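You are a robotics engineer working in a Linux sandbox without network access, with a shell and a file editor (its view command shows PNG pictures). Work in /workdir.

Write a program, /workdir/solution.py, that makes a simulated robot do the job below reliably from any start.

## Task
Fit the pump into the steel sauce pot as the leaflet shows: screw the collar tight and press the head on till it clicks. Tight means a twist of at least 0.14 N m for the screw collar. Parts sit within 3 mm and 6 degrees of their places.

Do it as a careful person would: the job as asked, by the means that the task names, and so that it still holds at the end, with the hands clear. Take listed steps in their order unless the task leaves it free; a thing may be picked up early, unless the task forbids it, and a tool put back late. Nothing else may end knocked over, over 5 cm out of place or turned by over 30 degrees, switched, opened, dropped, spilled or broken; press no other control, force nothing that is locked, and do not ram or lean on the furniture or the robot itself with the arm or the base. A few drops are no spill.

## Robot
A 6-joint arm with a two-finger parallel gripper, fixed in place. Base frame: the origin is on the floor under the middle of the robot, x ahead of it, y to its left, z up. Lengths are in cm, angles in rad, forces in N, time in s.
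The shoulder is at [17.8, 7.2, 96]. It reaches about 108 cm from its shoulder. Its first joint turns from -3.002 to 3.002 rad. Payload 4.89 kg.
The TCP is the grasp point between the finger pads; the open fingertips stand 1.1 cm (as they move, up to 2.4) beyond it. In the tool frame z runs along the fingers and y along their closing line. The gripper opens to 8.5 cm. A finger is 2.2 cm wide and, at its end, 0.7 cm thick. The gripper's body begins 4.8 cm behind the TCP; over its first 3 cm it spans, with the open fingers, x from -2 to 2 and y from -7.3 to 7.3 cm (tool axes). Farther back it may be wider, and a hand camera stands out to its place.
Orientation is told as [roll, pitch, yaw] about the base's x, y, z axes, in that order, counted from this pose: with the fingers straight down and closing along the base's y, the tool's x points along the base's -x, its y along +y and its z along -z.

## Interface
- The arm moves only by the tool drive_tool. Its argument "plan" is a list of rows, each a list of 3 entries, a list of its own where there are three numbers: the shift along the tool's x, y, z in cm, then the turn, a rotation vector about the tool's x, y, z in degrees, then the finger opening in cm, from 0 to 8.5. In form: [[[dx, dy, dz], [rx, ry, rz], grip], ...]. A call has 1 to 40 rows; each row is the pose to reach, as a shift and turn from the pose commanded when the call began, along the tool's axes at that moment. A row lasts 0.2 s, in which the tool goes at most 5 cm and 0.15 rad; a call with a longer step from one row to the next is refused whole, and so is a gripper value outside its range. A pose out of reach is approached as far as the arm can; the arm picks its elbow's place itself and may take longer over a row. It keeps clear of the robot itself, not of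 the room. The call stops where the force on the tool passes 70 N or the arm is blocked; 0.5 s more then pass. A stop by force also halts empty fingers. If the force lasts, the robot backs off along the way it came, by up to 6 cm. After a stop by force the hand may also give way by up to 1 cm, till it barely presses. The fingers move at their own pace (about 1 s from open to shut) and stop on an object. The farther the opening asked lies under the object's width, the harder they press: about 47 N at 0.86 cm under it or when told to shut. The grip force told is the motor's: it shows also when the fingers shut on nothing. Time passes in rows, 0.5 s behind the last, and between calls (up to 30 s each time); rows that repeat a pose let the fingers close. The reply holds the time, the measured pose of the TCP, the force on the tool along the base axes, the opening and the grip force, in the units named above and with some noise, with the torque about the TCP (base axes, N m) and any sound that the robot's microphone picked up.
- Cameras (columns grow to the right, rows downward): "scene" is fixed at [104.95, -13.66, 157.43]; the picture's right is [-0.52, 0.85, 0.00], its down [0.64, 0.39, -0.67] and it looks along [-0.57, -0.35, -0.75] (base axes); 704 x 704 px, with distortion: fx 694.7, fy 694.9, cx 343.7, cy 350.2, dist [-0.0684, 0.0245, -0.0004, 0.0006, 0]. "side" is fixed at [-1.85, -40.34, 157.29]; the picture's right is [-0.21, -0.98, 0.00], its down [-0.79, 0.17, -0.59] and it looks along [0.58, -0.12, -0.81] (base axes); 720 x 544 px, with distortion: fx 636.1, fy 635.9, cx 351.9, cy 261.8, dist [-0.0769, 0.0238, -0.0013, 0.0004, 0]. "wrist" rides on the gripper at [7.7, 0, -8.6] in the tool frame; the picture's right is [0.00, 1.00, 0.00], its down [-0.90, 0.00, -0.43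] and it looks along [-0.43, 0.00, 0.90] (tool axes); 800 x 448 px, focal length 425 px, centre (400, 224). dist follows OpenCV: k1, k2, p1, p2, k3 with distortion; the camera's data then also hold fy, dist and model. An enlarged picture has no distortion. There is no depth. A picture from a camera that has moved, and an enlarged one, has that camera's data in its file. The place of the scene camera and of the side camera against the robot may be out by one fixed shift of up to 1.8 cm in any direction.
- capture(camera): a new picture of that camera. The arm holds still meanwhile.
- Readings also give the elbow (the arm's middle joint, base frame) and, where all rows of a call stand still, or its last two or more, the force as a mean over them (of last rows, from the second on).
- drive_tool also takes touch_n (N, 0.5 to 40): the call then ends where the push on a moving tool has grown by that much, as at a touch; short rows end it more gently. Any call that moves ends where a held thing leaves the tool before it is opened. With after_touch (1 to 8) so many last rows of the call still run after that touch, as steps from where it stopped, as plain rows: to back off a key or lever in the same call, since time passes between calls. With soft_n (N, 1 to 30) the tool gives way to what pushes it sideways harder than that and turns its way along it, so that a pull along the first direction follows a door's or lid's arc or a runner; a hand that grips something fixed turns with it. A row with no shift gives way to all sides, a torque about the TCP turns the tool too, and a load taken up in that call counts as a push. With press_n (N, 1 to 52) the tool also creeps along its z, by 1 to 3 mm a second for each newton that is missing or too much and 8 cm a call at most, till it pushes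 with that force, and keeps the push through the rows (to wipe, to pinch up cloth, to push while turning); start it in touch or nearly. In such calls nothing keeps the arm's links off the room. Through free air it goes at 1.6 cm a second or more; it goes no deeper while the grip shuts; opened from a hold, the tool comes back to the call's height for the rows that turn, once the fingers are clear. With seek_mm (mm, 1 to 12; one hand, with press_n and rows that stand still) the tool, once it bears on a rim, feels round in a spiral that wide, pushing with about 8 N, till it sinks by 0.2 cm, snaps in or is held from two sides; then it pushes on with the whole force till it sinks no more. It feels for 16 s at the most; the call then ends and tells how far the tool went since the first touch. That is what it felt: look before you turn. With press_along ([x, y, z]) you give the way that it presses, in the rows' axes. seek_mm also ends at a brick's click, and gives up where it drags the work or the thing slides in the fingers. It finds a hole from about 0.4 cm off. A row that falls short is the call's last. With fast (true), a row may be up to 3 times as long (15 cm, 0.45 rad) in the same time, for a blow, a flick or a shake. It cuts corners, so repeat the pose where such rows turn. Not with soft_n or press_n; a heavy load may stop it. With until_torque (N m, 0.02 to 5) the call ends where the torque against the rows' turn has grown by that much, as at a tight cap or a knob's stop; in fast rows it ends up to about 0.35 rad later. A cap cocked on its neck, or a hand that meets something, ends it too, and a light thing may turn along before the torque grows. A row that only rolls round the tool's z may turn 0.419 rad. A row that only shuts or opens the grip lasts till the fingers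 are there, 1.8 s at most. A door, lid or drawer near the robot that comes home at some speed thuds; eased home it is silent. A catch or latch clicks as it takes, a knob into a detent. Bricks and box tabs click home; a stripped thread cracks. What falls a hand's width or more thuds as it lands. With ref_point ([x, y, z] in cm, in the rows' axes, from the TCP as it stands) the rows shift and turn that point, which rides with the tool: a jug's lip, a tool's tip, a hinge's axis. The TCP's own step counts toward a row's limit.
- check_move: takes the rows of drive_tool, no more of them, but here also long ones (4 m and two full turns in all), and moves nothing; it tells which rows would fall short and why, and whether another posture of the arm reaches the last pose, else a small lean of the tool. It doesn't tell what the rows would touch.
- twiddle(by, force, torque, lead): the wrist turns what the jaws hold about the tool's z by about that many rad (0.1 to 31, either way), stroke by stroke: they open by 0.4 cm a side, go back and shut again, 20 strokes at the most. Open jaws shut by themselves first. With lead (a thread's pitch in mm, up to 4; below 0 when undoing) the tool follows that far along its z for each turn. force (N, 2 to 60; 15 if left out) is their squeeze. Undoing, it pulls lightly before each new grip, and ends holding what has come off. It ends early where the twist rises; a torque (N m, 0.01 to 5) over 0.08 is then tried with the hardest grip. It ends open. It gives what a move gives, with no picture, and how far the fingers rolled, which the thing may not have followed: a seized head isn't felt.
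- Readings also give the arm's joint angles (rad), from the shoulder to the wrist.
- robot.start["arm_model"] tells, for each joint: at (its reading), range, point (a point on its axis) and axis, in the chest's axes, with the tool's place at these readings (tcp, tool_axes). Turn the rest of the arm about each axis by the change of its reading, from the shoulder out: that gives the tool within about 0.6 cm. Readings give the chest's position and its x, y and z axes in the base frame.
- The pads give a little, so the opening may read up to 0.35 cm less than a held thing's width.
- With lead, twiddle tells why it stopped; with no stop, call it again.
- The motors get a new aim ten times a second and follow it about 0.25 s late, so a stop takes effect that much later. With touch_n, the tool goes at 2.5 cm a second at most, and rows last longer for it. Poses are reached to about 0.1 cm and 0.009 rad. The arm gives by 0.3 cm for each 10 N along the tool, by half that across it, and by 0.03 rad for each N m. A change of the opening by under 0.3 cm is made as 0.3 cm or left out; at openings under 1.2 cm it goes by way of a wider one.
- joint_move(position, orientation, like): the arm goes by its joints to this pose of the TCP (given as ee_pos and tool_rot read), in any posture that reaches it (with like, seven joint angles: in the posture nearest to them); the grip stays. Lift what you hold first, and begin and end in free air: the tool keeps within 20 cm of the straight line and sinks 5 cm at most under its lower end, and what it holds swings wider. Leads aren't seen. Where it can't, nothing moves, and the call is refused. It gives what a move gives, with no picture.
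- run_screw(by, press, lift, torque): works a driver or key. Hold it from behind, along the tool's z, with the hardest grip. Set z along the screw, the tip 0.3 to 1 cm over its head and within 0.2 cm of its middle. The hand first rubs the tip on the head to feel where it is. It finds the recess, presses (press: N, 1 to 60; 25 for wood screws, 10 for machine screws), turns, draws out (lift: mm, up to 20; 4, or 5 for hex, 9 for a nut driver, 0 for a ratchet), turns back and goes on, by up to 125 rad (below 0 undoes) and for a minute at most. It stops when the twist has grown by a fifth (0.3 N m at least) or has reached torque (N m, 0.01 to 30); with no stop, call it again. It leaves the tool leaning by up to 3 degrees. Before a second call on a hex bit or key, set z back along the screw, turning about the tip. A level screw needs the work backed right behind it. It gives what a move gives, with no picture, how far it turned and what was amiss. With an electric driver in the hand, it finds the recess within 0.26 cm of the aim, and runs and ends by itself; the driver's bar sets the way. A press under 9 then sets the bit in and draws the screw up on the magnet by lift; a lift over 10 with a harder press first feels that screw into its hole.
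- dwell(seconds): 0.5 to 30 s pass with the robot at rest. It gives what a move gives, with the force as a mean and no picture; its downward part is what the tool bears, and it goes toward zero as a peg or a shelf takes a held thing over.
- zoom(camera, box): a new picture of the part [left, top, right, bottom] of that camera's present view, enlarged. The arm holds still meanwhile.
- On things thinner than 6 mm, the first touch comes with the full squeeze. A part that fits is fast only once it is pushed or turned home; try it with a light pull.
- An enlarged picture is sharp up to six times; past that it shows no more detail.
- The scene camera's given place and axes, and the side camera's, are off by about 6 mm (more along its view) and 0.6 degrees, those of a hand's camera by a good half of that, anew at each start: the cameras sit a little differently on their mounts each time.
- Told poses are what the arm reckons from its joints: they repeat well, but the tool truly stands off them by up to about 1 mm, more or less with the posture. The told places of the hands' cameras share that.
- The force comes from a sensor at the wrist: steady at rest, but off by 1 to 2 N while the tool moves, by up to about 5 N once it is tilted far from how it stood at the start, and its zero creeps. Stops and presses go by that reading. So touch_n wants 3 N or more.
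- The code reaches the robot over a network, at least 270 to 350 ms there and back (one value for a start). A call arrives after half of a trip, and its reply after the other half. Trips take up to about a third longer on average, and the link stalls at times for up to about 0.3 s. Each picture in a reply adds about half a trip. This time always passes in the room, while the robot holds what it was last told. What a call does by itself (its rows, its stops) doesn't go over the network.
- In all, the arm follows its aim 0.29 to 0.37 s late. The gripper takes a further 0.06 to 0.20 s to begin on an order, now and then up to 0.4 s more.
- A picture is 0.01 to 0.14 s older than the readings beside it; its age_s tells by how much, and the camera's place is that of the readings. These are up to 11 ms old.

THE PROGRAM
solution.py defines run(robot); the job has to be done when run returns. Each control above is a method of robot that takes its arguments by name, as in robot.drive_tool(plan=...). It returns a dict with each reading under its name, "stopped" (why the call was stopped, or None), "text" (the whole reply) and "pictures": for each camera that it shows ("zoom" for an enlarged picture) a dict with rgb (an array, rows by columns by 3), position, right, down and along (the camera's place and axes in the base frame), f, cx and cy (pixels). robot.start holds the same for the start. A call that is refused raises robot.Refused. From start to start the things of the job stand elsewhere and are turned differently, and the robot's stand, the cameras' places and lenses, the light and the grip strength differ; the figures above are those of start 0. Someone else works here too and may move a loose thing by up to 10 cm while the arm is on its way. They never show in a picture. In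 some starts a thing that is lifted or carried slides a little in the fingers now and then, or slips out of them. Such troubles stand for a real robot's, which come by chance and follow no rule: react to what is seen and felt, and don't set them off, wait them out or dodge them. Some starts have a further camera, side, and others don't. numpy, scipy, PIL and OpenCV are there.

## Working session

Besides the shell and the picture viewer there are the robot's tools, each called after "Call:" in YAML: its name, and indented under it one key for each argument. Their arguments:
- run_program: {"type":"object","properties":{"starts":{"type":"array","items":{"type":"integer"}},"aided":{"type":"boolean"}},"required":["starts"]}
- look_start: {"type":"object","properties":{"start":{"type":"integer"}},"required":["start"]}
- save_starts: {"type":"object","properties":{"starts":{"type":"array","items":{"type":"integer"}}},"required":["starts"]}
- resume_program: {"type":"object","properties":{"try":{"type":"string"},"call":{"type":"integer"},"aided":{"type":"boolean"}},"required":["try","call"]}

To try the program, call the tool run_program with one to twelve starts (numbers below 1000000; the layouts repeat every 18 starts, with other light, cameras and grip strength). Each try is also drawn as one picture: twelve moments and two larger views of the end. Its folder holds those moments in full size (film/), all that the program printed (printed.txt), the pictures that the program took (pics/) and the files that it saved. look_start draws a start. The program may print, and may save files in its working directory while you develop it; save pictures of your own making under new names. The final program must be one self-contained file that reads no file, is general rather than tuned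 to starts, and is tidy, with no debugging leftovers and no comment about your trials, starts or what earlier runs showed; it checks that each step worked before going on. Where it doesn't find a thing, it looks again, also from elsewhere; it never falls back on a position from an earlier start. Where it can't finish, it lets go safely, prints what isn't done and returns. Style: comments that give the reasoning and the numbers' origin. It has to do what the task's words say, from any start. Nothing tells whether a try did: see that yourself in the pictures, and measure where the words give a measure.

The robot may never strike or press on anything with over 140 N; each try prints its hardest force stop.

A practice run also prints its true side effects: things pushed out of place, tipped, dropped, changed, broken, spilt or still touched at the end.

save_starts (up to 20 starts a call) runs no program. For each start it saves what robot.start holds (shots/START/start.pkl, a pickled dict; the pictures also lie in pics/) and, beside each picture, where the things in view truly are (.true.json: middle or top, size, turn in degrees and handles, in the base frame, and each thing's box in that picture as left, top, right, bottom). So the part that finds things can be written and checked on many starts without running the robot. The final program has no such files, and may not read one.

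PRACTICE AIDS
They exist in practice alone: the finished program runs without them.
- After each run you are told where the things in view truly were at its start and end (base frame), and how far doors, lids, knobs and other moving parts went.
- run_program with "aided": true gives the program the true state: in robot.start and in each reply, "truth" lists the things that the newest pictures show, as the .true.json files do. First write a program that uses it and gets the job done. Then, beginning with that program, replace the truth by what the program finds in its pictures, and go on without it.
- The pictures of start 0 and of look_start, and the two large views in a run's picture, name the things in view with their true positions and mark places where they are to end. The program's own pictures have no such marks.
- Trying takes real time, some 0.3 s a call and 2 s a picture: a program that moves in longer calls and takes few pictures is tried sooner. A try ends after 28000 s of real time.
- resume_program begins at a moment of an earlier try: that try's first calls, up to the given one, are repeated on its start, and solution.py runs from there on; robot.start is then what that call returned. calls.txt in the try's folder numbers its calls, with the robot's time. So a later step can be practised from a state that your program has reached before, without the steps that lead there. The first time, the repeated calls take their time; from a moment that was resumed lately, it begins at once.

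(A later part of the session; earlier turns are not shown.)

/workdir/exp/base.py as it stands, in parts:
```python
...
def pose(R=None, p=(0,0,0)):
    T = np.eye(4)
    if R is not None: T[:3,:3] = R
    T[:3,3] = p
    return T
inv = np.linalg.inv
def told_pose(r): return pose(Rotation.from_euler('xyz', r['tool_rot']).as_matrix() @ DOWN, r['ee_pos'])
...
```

```bash
cd /workdir && cat exp/util.py exp/vis0.py exp/meas.py mont.py; cat exp/e8.py
```

```text
def ext(w): return 2.4-1.3*(w/8.5)**2
def say(tag, r): print(tag, r['clock'], r['ee_pos'], 'F', r['ft_force'], 'M', r['ft_torque'], 'w', r['gripper_width'], r['finger_force'], [(k,str(v)[:260]) for k,v in r.items() if k not in KNOWN and not k.startswith('stopped in')])
KNOWN = ('stopped','text','clock','ee_pos','tool_rot','ft_force','ft_torque','gripper_width','finger_force','joint angles','elbow',"joints allow a turn about the tool's z of",'chest position','chest axes','truth','pictures')
def up(T, d): U = T.copy(); U[2,3] += d; return U
def back(T, d): return T@pose(p=[0,0,-d])
def grasp(beta, tip, w, flip=1):
    z = -np.array([np.sin(beta),0,np.cos(beta)]); y = np.array([0,flip,0.])
    return pose(np.c_[np.cross(y,z),y,z], np.array(tip)-ext(w)*z)
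NECK = np.array([51.39,43.07,86.61])
def tr(h, *names):
    p = h.zoom_at('scene', NECK+[0,0,2], 7, 'scene')
    print('   ', [(t['name'], t['centre'], t['tilt'], t['yaw']) for t in p['truth'] if any(n in t['name'] for n in names)])

class S(dict): pass
def resumed(robot):
    st = robot.start
    r = robot.drive_tool(plan=[[[0,0,0],[0,0,0],float(min(8.5,max(0,GRIP)))]])
    st.update({k:v for k,v in r.items() if k != 'pictures'})
    st['pictures'] = dict(robot.capture(camera='scene')['pictures'])
    st.setdefault('arm_model', {'point':[[6,0,0]],'range':[[-2.96706, 2.96706], [-1.65806, 1.95477], [0.0, 0.0], [0.03491, 2.86234], [-1.15192, 4.76475], [-2.96706, 2.96706], [-3.05433, 3.05433]]})
    h = Hand(robot); h.grip = GRIP; return h
GRIP = 8.5
import sys; sys.path.insert(0,'/workdir/exp'); sys.path.insert(0,'/workdir')
from base import *
import glob
from scipy.optimize import least_squares
from mont import mont
def cam_of(p):
    R=np.c_[p['right'],p['down'],p['along']]; u,_,vt=np.linalg.svd(R); return pose(u@vt,p['position'])
def proj(p,D,P):
    c=(np.asarray(P)-(cam_of(p)@D)[:3,3])@(cam_of(p)@D)[:3,:3]
    return p['f']*c[...,:2]/c[...,2:]+[p['cx']-0.5,p['cy']-0.5]
def dl(x): return pose(rot(x[3:6]),x[:3])
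def circle(c,r,n=72):
    a=np.linspace(0,2*np.pi,n,endpoint=False); return np.asarray(c)+r*np.c_[np.cos(a),np.sin(a),0*a]
def edges(img,uv,nrm,reach,sign=1):
    t=np.arange(-reach,reach+1.)
    pts=(uv[:,None]+nrm[:,None]*t[None,:,None]).astype(np.float32)
    pr=cv2.remap(img,pts[...,0],pts[...,1],cv2.INTER_LINEAR,borderMode=cv2.BORDER_REPLICATE)
    g=np.gradient(pr,axis=1)*sign
    k=np.clip(g.argmax(1),1,len(t)-2); i=np.arange(len(k))
    a,b,c=g[i,k-1],g[i,k],g[i,k+1]; off=np.clip(0.5*(a-c)/np.minimum(a-2*b+c,-1e-9),-1,1)
    return uv+nrm*(t[k]+off)[:,None],b
def calibrate(ps,c0,verbose=True):
    x=np.r_[np.zeros(6),c0,1.45]
    for reach in (25,12,5,3):
        obs=[]
        for p in ps:
            g=cv2.GaussianBlur(np.log(p['rgb'].mean(2).astype(np.float32)+30),(0,0),1.0)
            uv=proj(p,dl(x),circle(x[6:9],x[9])); tg=np.roll(uv,-1,0)-np.roll(uv,1,0); n=unit(np.c_[tg[:,1],-tg[:,0]]); n*=np.sign(((uv-uv.mean(0))*n).sum(1))[:,None]
            e,w=edges(g,uv,n,reach); obs.append((p,e,n))
        def res(x): return np.concatenate([((proj(p,dl(x),circle(x[6:9],x[9]))-e)*n).sum(1)*np.linalg.norm(x[6:9]-p['position'])/p['f']*10 for p,e,n in obs])
        s=least_squares(res,x,loss='soft_l1',f_scale=0.1); x=s.x
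    if verbose: print('shift',x[:3],'deg',np.degrees(x[3:6]),'neck',x[6:],'rms mm',np.sqrt((res(x).reshape(len(ps),-1)**2).mean(1)))
    return x
if __name__=='__main__':
    ps=[pickle.load(open(f,'rb')) for f in sorted(glob.glob('/workdir/runs/004_start8/*neck.pkl'))]
    x=calibrate(ps,[51.4,43.1,86.6]); np.save('/tmp/x8.npy',x)
    for sub in ([0,1,2,5],[0,2,4,7],[0,1,2,3,4],[3,5,6,7]):
        calibrate([ps[i] for i in sub],[51.4,43.1,86.6])
from vis0 import *
D=dl(np.load('/tmp/x8.npy'))
def frus(p0,r0,p1,r1,n=48):
    p0,p1=np.array(p0,float),np.array(p1,float); a=unit(p1-p0); u=unit(np.cross(a,[0,1,0.01])); v=np.cross(a,u)
    t=np.linspace(0,2*np.pi,n,endpoint=False)[:,None]; c=np.cos(t)*u+np.sin(t)*v
    return np.r_[p0+r0*c,p1+r1*c]
def lathe(*pr): return np.concatenate([circle([0,0,z],r,48) for z,r in pr])
def outline(p,pieces):
    uvs=[proj(p,D,P) for P in pieces]; hs=[cv2.convexHull(uv.astype(np.float32),returnPoints=False)[:,0] for uv in uvs]
    out=[]
    for k,(uv,h) in enumerate(zip(uvs,hs)):
        for i,j in zip(h,np.roll(h,-1)):
            d=uv[j]-uv[i]; L=np.linalg.norm(d)
            if L<1e-3: continue
            n=np.array([d[1],-d[0]])/L; n*=np.sign(n@(uv[i]-uv.mean(0))); m=max(1,int(L/5))
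            for t in (np.arange(m)+.5)/m:
                q=uv[i]+t*d+3*n
                if all(cv2.pointPolygonTest(uvs[o][hs[o]].astype(np.float32),tuple(q),False)<0 for o in range(len(uvs)) if o!=k): out.append((k,i,j,t,*n))
    return np.array(out)
def fit(name,ps,model,x0,show):
    x=np.array(x0,float)
    def pts(x,o,p):
        Ps=model(x); uv=[proj(p,D,P) for P in Ps]
        return np.array([uv[int(k)][int(i)]*(1-t)+uv[int(k)][int(j)]*t for k,i,j,t,_,_ in o])
    for reach in (25,15,8,5,3):
        obs=[]
        for p in ps:
            im=p['rgb'].astype(np.float32); w=cv2.GaussianBlur((im[...,0]-im[...,2]*0.85),(0,0),1.0)
            o=outline(p,model(x)); e,s=edges(w,pts(x,o,p),o[:,4:],reach,-1); obs.append((p,o,e))
        f=lambda y:np.r_[np.concatenate([((pts(y,o,p)-e)*o[:,4:]).sum(1) for p,o,e in obs]),(y-x0)*2]
        x=least_squares(f,x,loss='cauchy',f_scale=max(1,reach/4)).x
    print(name,x,np.median(abs(f(x))))
    for p,o,e in obs:
        im=p['rgb'][:,:,::-1].copy()
        for q in pts(x,o,p): cv2.circle(im,tuple(np.round(q).astype(int).tolist()),1,(0,255,0),-1)
        show.append(im[:,160:640])
    return x
L=lambda n:[pickle.load(open(f,'rb')) for f in sorted(glob.glob(f'/workdir/runs/004_start8/*{n}.pkl'))]
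if __name__=='__main__':
    show=[]
    def barrel(x):
        R=rot([0,0,x[3]])@rot([0,x[4],0]); rt,z1,z2,rb,z3,z4,rf,z5,rs=x[5:]
        return [P@R.T+x[:3] for P in (lathe((0,rt),(z1,rt)),lathe((z1,rt),(z2,rb),(z3,rb)),lathe((z3,rf),(z4,rf)),lathe((z4,rs),(z5,rs)))]
    ps=L('barrel')
    def gp(p,uv,z):
        C=cam_of(p)@D; d=C[:3,:3]@[(uv[0]-p['cx'])/p['f'],(uv[1]-p['cy'])/p['f'],1]; return C[:3,3]+d*(z-C[2,3])/d[2]
    a=gp(ps[0],(160+303,48),74.4); b=gp(ps[0],(160+168,392),76); print(a,b)
    fit('barrel',ps,barrel,[*a,np.arctan2(b[1]-a[1],b[0]-a[0]),np.radians(84),.4,3.7,4.5,1.3,9.5,9.8,1.75,11.2,1.3],show)
    fit('plunger',L('plunger'),lambda x:[P+[x[0],x[1],74] for P in (lathe((0,x[7]),(x[8],x[2]),(x[3],x[2])),lathe((x[3],x[4]),(x[5]-x[6],x[4]),(x[5],x[4]-x[6])))],[41.1,61.7,.9,1.8,.5,6.6,.1,.75,.2],show)
    fit('collar',L('collar'),lambda x:[P+[x[0],x[1],74] for P in (lathe((0,x[2]),(x[3],x[2]),(x[4],x[5])),)],[32.2,49.7,2.42,3.1,3.4,2.2],show)
    def head(x):
        R=rot([0,0,x[2]]); rb,z1,rc,z2,z3,rc2,h0,x1,h1,x2,h2,rs=x[3:]
        return [P@R.T+[x[0],x[1],74] for P in (lathe((0,rb),(z1,rb)),lathe((z1,rc),(z2,rc),(z3,rc2)),frus([1,0,h0],rs,[x1,0,h1],rs),frus([x1,0,h1],rs,[x2,0,h2],rs))]
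    ps=L('head'); a=gp(ps[0],(160+318,282),77.1); b=gp(ps[0],(160+88,147),74.7); print(a,b)
    fit('head',ps,head,[a[0],a[1],np.arctan2(b[1]-a[1],b[0]-a[0]),1.3,2.5,1.9,2.9,3.1,1.7,1.9,5,1.7,6.2,.6,.42],show)
    mont(show,5,'/workdir/view/a.png',1800)
import sys,glob,pickle,cv2,numpy as np,os
def mont(ims,cols,out,w=None):
    H=max(i.shape[0] for i in ims); W=max(i.shape[1] for i in ims)
    ims=[np.pad(i,((0,H-i.shape[0]),(0,W-i.shape[1]),(0,0))) for i in ims]
    while len(ims)%cols: ims.append(np.zeros_like(ims[0]))
    m=np.vstack([np.hstack(ims[i:i+cols]) for i in range(0,len(ims),cols)])
    if w and m.shape[1]>w: m=cv2.resize(m,None,fx=w/m.shape[1],fy=w/m.shape[1],interpolation=cv2.INTER_AREA)
    cv2.imwrite(out,m)
if __name__=='__main__':
    cols=int(sys.argv[1]); w=int(sys.argv[2]); ims=[]
    for f in sys.argv[3:]:
        im=pickle.load(open(f,'rb'))['rgb'][:,:,::-1].copy() if f.endswith('pkl') else cv2.imread(f)
        if os.environ.get('CROP'): c=int(os.environ['CROP']); m=im.shape[1]//2; im=im[:,max(0,m-c//2):m+c//2].copy()
        cv2.putText(im,os.path.basename(f)[:-4],(5,20),0,0.7,(0,255,255),2); ims.append(im)
    mont(ims,cols,'/workdir/view/a.png',w)
def run(robot):
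    h = Hand(robot); S = robot.start; c = S['pictures']['scene']['position']
    P = np.array([40,50,100.]); ray = unit(P+[0,0,10]-c); side = unit(np.cross([0,0,1.],ray)); z = -np.cross(ray, side)
    for name, x, w in [('xz',side,8.5),('yz85',-ray,8.5),('yz40',-ray,4.0),('yz10',-ray,1.0)]:
        T = pose(np.c_[x,np.cross(z,x),z], P); h.swing(T, grip=w); h.line(T, hold=5)
        h.zoom_at(name, P-z*11, 17, 'scene'); h.zoom_at(name+'f', P-z*3, 8, 'scene'); h.shot('w'+name)
```

```bash
cd /workdir && ls runs/010_start36 runs/004_start8 runs/005_start8 && python3 mont.py 3 1800 runs/010_start40/*survey.pkl runs/011_start45/00[1-4]*survey.pkl && python3 -c "
import pickle
t=pickle.load(open('truth18.pkl','rb'))
for k,v in t[8].items(): print(k,v)
"
```

```text
runs/004_start8:
001_neck.pkl
002_pot.pkl
003_neck.pkl
004_pot.pkl
005_neck.pkl
006_pot.pkl
007_neck.pkl
008_pot.pkl
009_neck.pkl
010_pot.pkl
011_neck.pkl
012_pot.pkl
013_neck.pkl
014_pot.pkl
015_neck.pkl
016_pot.pkl
017_barrel.pkl
018_barrel.pkl
019_barrel.pkl
020_spring.pkl
021_spring.pkl
022_spring.pkl
023_plunger.pkl
024_plunger.pkl
025_plunger.pkl
026_collar.pkl
027_collar.pkl
028_collar.pkl
029_head.pkl
030_head.pkl
031_head.pkl
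032_head.pkl
calls.txt
film
film.png
pics
printed.txt
solution.py

runs/005_start8:
001_held.pkl
002_held.pkl
003_over.pkl
004_scene.pkl
005_in.pkl
006_scene.pkl
007_scene.pkl
008_mouth.pkl
009_mouth.pkl
010_mouth.pkl
011_held.pkl
012_held.pkl
013_over.pkl
014_over.pkl
015_scene.pkl
016_in.pkl
017_scene.pkl
018_scene.pkl
019_after.pkl
020_after.pkl
021_held.pkl
022_held.pkl
023_over.pkl
024_over.pkl
025_scene.pkl
026_in.pkl
027_scene.pkl
028_scene.pkl
029_after.pkl
030_after.pkl
calls.txt
film
film.png
pics
printed.txt
solution.py

runs/010_start36:
001_survey.pkl
002_survey.pkl
003_survey.pkl
004_survey.pkl
005_survey.pkl
calls.txt
film
film.png
pics
printed.txt
solution.py
steel sauce pot {'name': 'steel sauce pot', 'centre': [51.4, 43.1, 80.3], 'size': [12.0, 12.0, 12.6], 'yaw': -10.0, 'tilt': 0, 'foot_top_z': [74.0, 86.6], 'box': [318, 249, 394, 351]}
pump barrel {'name': 'pump barrel', 'centre': [29.3, 63.9, 75.3], 'size': [3.5, 3.5, 11.2], 'yaw': 141.0, 'tilt': 84, 'foot_top_z': [72.6, 78.1], 'box': [307, 474, 387, 499]}
pump spring {'name': 'pump spring', 'centre': [50.3, 63.9, 75.8], 'size': [1.6, 1.5, 3.6], 'yaw': -51.0, 'tilt': 0, 'foot_top_z': [74.0, 77.6], 'box': [250, 380, 263, 401]}
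pump plunger {'name': 'pump plunger', 'centre': [41.1, 61.7, 77.3], 'size': [1.8, 1.8, 6.6], 'yaw': 132.0, 'tilt': 0, 'foot_top_z': [74.0, 80.6], 'box': [300, 402, 313, 433]}
screw collar {'name': 'screw collar', 'centre': [32.2, 49.7, 75.7], 'size': [4.9, 4.9, 3.4], 'yaw': 77.0, 'tilt': 0, 'foot_top_z': [74.0, 77.4], 'box': [390, 397, 424, 437]}
pump head {'name': 'pump head', 'centre': [51.3, 24.3, 75.5], 'size': [3.8, 8.4, 3.1], 'yaw': 3.0, 'tilt': 0, 'foot_top_z': [74.0, 77.1], 'box': [421, 245, 459, 275]}
```

View /workdir/view/a.png

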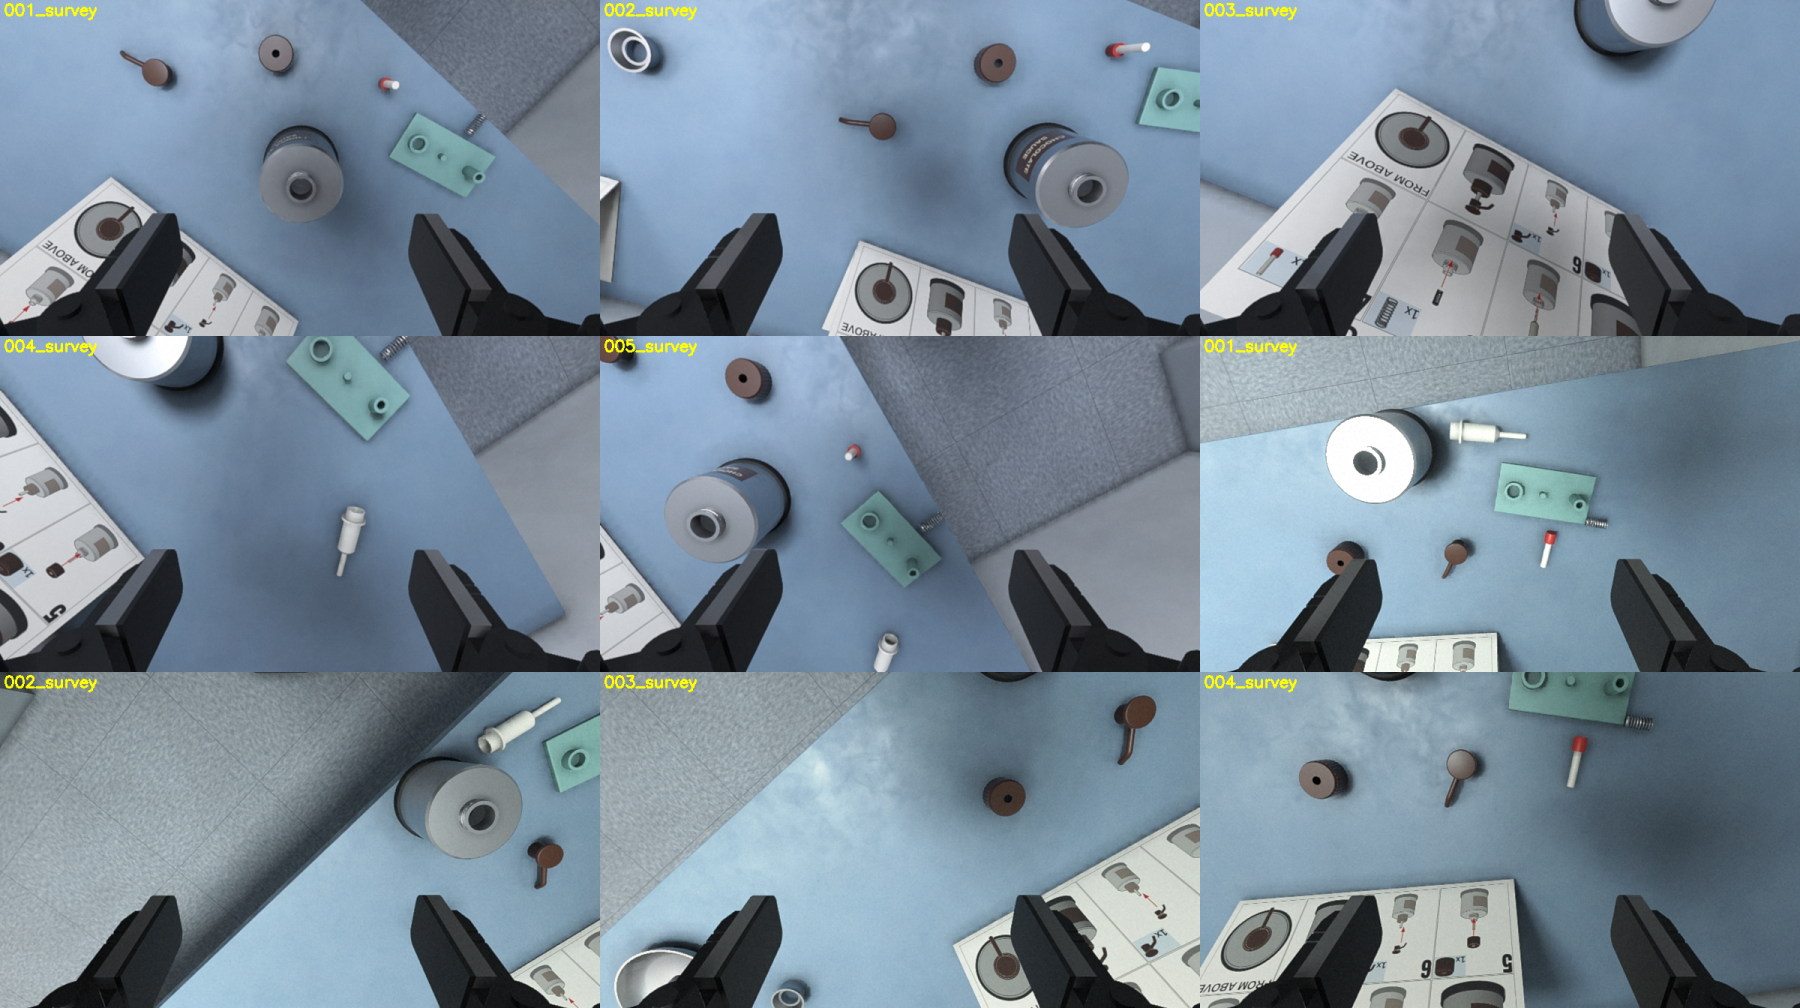

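```bash
cd /workdir && cat exp/e3.py exp/e4.py exp/e5.py exp/e6.py | head -80; sed -n 1,200p exp/e2.py | head -60; python3 mont.py 4 1800 runs/005_start8/0{01,02,03,05,08,09,11,12,13,14,16,19,20,21,22,23,24,26,29,30}_*.pkl
```

```text
def run(robot):
    print(list(robot.start.keys()))
    h = resumed(robot); rad = np.arctan2(NECK[1], NECK[0]-6)
    G = grasp(0, [0,0,3.4-2.0], 4.9); R = rot([0,0,rad+np.pi])@rot([0,0,np.pi])
    T = pose(R, [32.26,49.69,74])@G
    h.line(up(h.T,8)); h.swing(up(T,24), grip=7); h.line(up(T,4)); h.line(up(T,2)); say(' down', h.line(T, touch_n=6)); say('close', h.fingers(3.9)); h.shot('held')
    say('lift', h.line(up(T,21))); h.shot('held')
    P = pose(R, [*NECK[:2], 92.4+1])
    h.line(up(P@G,2)); h.shot('over'); say('over', h.line(P@G)); print(h.err(P@G)); h.shot('over'); tr(h,'collar')
    say('in', h.line(up(P@G,-8.5), touch_n=4, step=1)); h.shot('in'); tr(h,'collar')
    for k in range(4):
        r = h.took(robot.twiddle(by=3.0, force=25, torque=0.2, lead=3.0)); say('tw', r); print(r['tool_rot']); tr(h,'collar','pot')
GRIP = 7.15
def run(robot):
    h = resumed(robot); rad = np.arctan2(NECK[1], NECK[0]-6)
    r = h.took(robot.twiddle(by=9.0, force=25, torque=0.2, lead=3.0)); say('tw', r); print(r['text'][:300]); tr(h,'collar','pot')
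    h.grip = 7
    R = rot([0,0,rad+1.2])@DOWN
    T = pose(R, [*NECK[:2], h.T[2,3]]); h.swing(T); h.line(T); say('close', h.fingers(3.9, 4))
    for k in range(10):
        r = h.took(robot.drive_tool(plan=[[[0,0,0],[0,0,0.6],3.9]]*8)); print(k, r['tool_rot'][2], r['ft_torque'], r['mean force'] if 'mean force' in r else '', r.get('sound'), [k for k in r if k not in KNOWN])
    tr(h,'collar','pot')
    say('open', h.fingers(7))
    h.line(up(h.T,10))
    G = grasp(0, [0,0,3.1-1.2], 3.76)
    T = pose(rot([0,0,-1.526+np.pi]), [51.2,26.57,74])@G
    h.swing(up(T,22), grip=6); h.line(up(T,4)); h.line(up(T,2)); say(' down', h.line(T, touch_n=6)); say('close', h.fingers(2.8)); h.shot('held')
    say('lift', h.line(up(T,22))); h.shot('held')
    P = pose(rot([0,0,np.radians(-100)+np.pi]), [*NECK[:2], 92.4+1])
    h.line(up(P@G,2)); h.shot('over'); say('over', h.line(P@G)); print(h.err(P@G)); h.shot('over'); tr(h,'head')
    say('in', h.line(up(P@G,-4), touch_n=4, step=1)); h.shot('in'); tr(h,'head','plunger')
GRIP = 2.8
def short(tag, r): print(tag, r['ee_pos'], r['tool_rot'][2], r.get('mean force', r['ft_force']), r['ft_torque'][2], r['gripper_width'], [(k,str(v)[:200]) for k,v in r.items() if k not in KNOWN and k!='mean force'])
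def run(robot):
    h = resumed(robot); rad = np.arctan2(NECK[1], NECK[0]-6)
    for k in range(16):
        r = h.took(robot.drive_tool(plan=[[[0,0,0.2],[0,0,0],2.8]]*4)); short(k, r)
        if r['mean force'][2] > 45: break
    tr(h,'head','plunger','collar')
    for k in range(5):
        r = h.took(robot.drive_tool(plan=[[[0,0,-0.35],[0,0,0],2.8]]*4)); short(k, r)
        if r['mean force'][2] < -2: break
    say('open', h.fingers(6)); tr(h,'head','plunger','collar')
    h.line(up(h.T,8))
    for az, el in [(120,5),(230,55)]:
        h.swing(look_pose(NECK+[0,0,4.5], 24, rad+np.radians(az), np.radians(el)), grip=8.5); h.zoom_at('after', NECK+[0,0,3], 5.6)
GRIP = 3.9
def short(tag, r): print(tag, r['ee_pos'][2], r['tool_rot'][2], r['ft_torque'][2], r['gripper_width'], [(k,str(v)[:200]) for k,v in r.items() if k not in KNOWN and k!='mean force'])
def run(robot):
    h = resumed(robot); rad = np.arctan2(NECK[1], NECK[0]-6)
    for k in range(3):
        r = h.took(robot.drive_tool(plan=[[[0,0,0],[0,0,-4],3.9]]*3)); short(k, r)
    tr(h,'pot','collar')
    r = h.took(robot.drive_tool(plan=[[[0,0,0],[0,0,k*1.5],3.9] for k in range(1,30)], until_torque=0.35)); short('ut', r); print(r['stopped'])
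    tr(h,'pot','collar')
    for k in range(20):
        r = h.took(robot.drive_tool(plan=[[[0,0,0],[0,0,5],3.9]]*3)); short(k, r)
        if k%5==4: tr(h,'pot','collar')
def ext(w): return 2.4-1.3*(w/8.5)**2
def say(tag, r): print(tag, r['clock'], r['ee_pos'], 'F', r['ft_force'], 'M', r['ft_torque'], 'w', r['gripper_width'], r['finger_force'], r['stopped'], [(k,v) for k,v in r.items() if k not in KNOWN])
KNOWN = ('stopped','text','clock','ee_pos','tool_rot','ft_force','ft_torque','gripper_width','finger_force','joint angles','elbow',"joints allow a turn about the tool's z of",'chest position','chest axes','truth','pictures')
def up(T, d): U = T.copy(); U[2,3] += d; return U
def back(T, d): return T@pose(p=[0,0,-d])
def grasp(beta, tip, w, flip=1):
    z = -np.array([np.sin(beta),0,np.cos(beta)]); y = np.array([0,flip,0.])
    return pose(np.c_[np.cross(y,z),y,z], np.array(tip)-ext(w)*z)
NECK = np.array([51.39,43.07,86.61])
def tr(h, *names):
    p = h.zoom_at('scene', NECK+[0,0,2], 7, 'scene')
    print('   ', [(t['name'], t['centre'], t['tilt'], t['yaw']) for t in p['truth'] if any(n in t['name'] for n in names)])
def run(robot):
    h = Hand(robot); rad = np.arctan2(NECK[1], NECK[0]-6)
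    B = pose(rot([0,0,0.848+np.pi])@rot([0,-1.474,0]), [25.676,59.769,74.829])
    G = grasp(np.radians(45), [-0.33,0,6.37], 2.55, -1)
    T = B@G; print(T, h.arm.ik(T))
    h.swing(up(T,18), grip=4.5); h.line(back(T,5)); h.line(back(T,2))
    say('down', h.line(T, touch_n=6)); say('close', h.fingers(1.5)); h.shot('held')
    say('lift', h.line(up(T,22))); h.shot('held')
    P = pose(rot([0,0,rad+np.pi-0.6]), NECK+[0,0,1.5])
    h.swing(up(P@G,3)); say('over', h.line(P@G)); h.shot('over'); tr(h,'barrel')
    say('in', h.line(up(P@G,-6.9), touch_n=5)); h.shot('in'); tr(h,'barrel')
    say('open', h.fingers(4.0)); tr(h,'barrel')
    h.line(up(back(h.T,5),4))
    for az, el in [(180,25),(120,5),(230,55)]:
        h.swing(look_pose(NECK+[0,0,1.5], 20, rad+np.radians(az), np.radians(el)), grip=8.5); h.zoom_at('mouth', NECK+[0,0,1], 2.6)
    for name, xy, top, w, depth, drop in [('spring',(50.3,63.9),3.6,1.55,1.4,2.0),('plunger',(41.14,61.72),6.6,1.0,1.8,4.5)]:
        G = grasp(0, [0,0,top-depth], w); R = rot([0,0,rad])
        T = pose(R, [*xy,74])@G
        h.swing(up(T,22), grip=w+2); h.line(up(T,4)); h.line(up(T,2)); say(name+' down', h.line(T, touch_n=6)); say('close', h.fingers(max(w-0.9,0))); h.shot('held')
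        say('lift', h.line(up(T,18))); h.shot('held')
        P = pose(R, NECK+[0,0,1.6+1])
        h.line(up(P@G,3)); say('over', h.line(P@G)); print(h.err(P@G)); h.shot('over'); h.zoom_at('over', NECK+[0,0,3], 4); tr(h,name)
        say('in', h.line(up(P@G,-1-drop), touch_n=4)); h.shot('in'); tr(h,name)
        say('open', h.fingers(w+1.5)); tr(h,name)
        h.line(up(h.T,8))
        for az, el in [(120,5),(230,55)]:
            h.swing(look_pose(NECK+[0,0,2.5], 22, rad+np.radians(az), np.radians(el)), grip=8.5); h.zoom_at('after', NECK+[0,0,2], 3.6)
```

View /workdir/view/a.png

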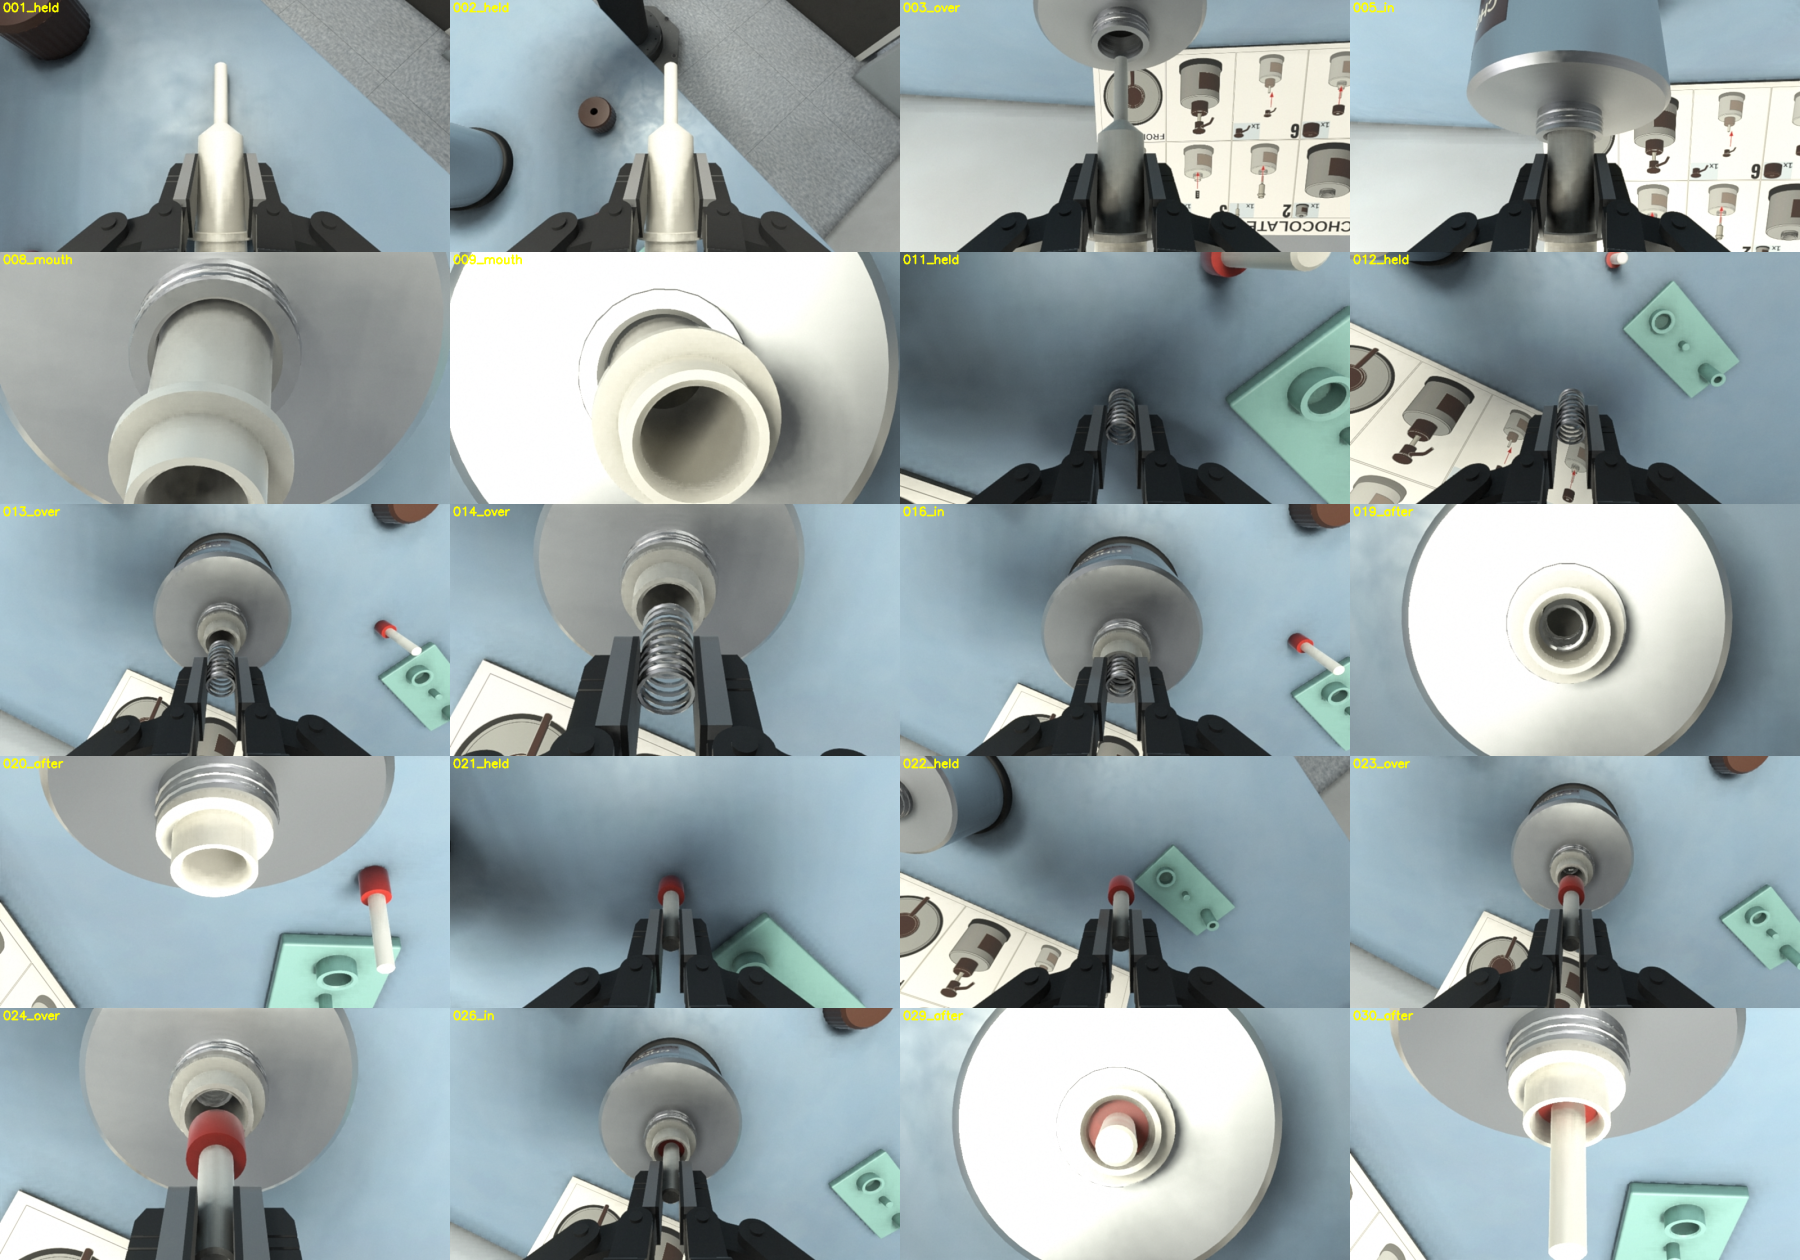

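```bash
cd /workdir && CROP=520 python3 mont.py 4 1800 runs/004_start8/02[0-2]_spring.pkl runs/004_start8/0{02,06,10,14,16}_pot.pkl && python3 - <<'E'
import pickle,numpy as np,sys
sys.path.insert(0,'exp')
from base import *
for s in [0,1,2,3,5,19,22,30,1004,50009]:
    S=pickle.load(open(f'shots/{s}/start.pkl','rb')); p=S['pictures']['wrist']
    C=pose(np.c_[p['right'],p['down'],p['along']],p['position']); M=inv(told_pose(S))@C
    print(s,[k for k in p if k not in('rgb','right','down','along','position')],p['rgb'].shape,round(p['f'],1),p['cx'],p['cy'],M[:3,3],M[:3,2],S['ee_pos'])
E
```

```text
0 ['f', 'cx', 'cy', 'age_s'] (448, 800, 3) 425.3 400.0 224.0 [ 7.693  0.01  -8.595] [-0.429 -0.001  0.903] [42.42, -34.23, 107.22]
1 ['f', 'cx', 'cy', 'age_s'] (448, 800, 3) 425.3 400.0 224.0 [ 7.68   0.008 -8.6  ] [-0.43   0.001  0.903] [33.72, -36.4, 105.75]
2 ['f', 'cx', 'cy', 'age_s'] (448, 800, 3) 425.3 400.0 224.0 [ 7.7    0.035 -8.65 ] [-0.43  -0.     0.903] [46.44, -16.64, 105.64]
3 ['f', 'cx', 'cy', 'age_s'] (448, 800, 3) 425.3 400.0 224.0 [ 7.68   0.023 -8.61 ] [-0.433  0.002  0.902] [8.37, -45.41, 107.14]
5 ['f', 'cx', 'cy', 'age_s'] (448, 800, 3) 425.3 400.0 224.0 [ 7.7   0.   -8.62] [-0.43   0.     0.903] [3.77, 46.41, 102.67]
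19 ['f', 'cx', 'cy', 'age_s'] (448, 800, 3) 425.3 400.0 224.0 [ 7.7    0.021 -8.6  ] [-0.432 -0.001  0.902] [41.16, -35.6, 107.62]
22 ['f', 'cx', 'cy', 'age_s'] (448, 800, 3) 425.3 400.0 224.0 [ 7.74  0.01 -8.6 ] [-0.43  -0.001  0.903] [51.84, -30.37, 108.75]
30 ['f', 'cx', 'cy', 'age_s'] (448, 800, 3) 425.3 400.0 224.0 [ 7.69  0.01 -8.59] [-0.43  -0.001  0.903] [29.08, 38.19, 107.66]
1004 ['f', 'cx', 'cy', 'age_s'] (448, 800, 3) 425.3 400.0 224.0 [ 7.689  0.01  -8.592] [-0.429 -0.001  0.903] [36.77, -38.98, 101.19]
50009 ['f', 'cx', 'cy', 'age_s'] (448, 800, 3) 425.3 400.0 224.0 [ 7.69   0.037 -8.59 ] [-0.431 -0.001  0.903] [9.71, 54.21, 104.34]
```

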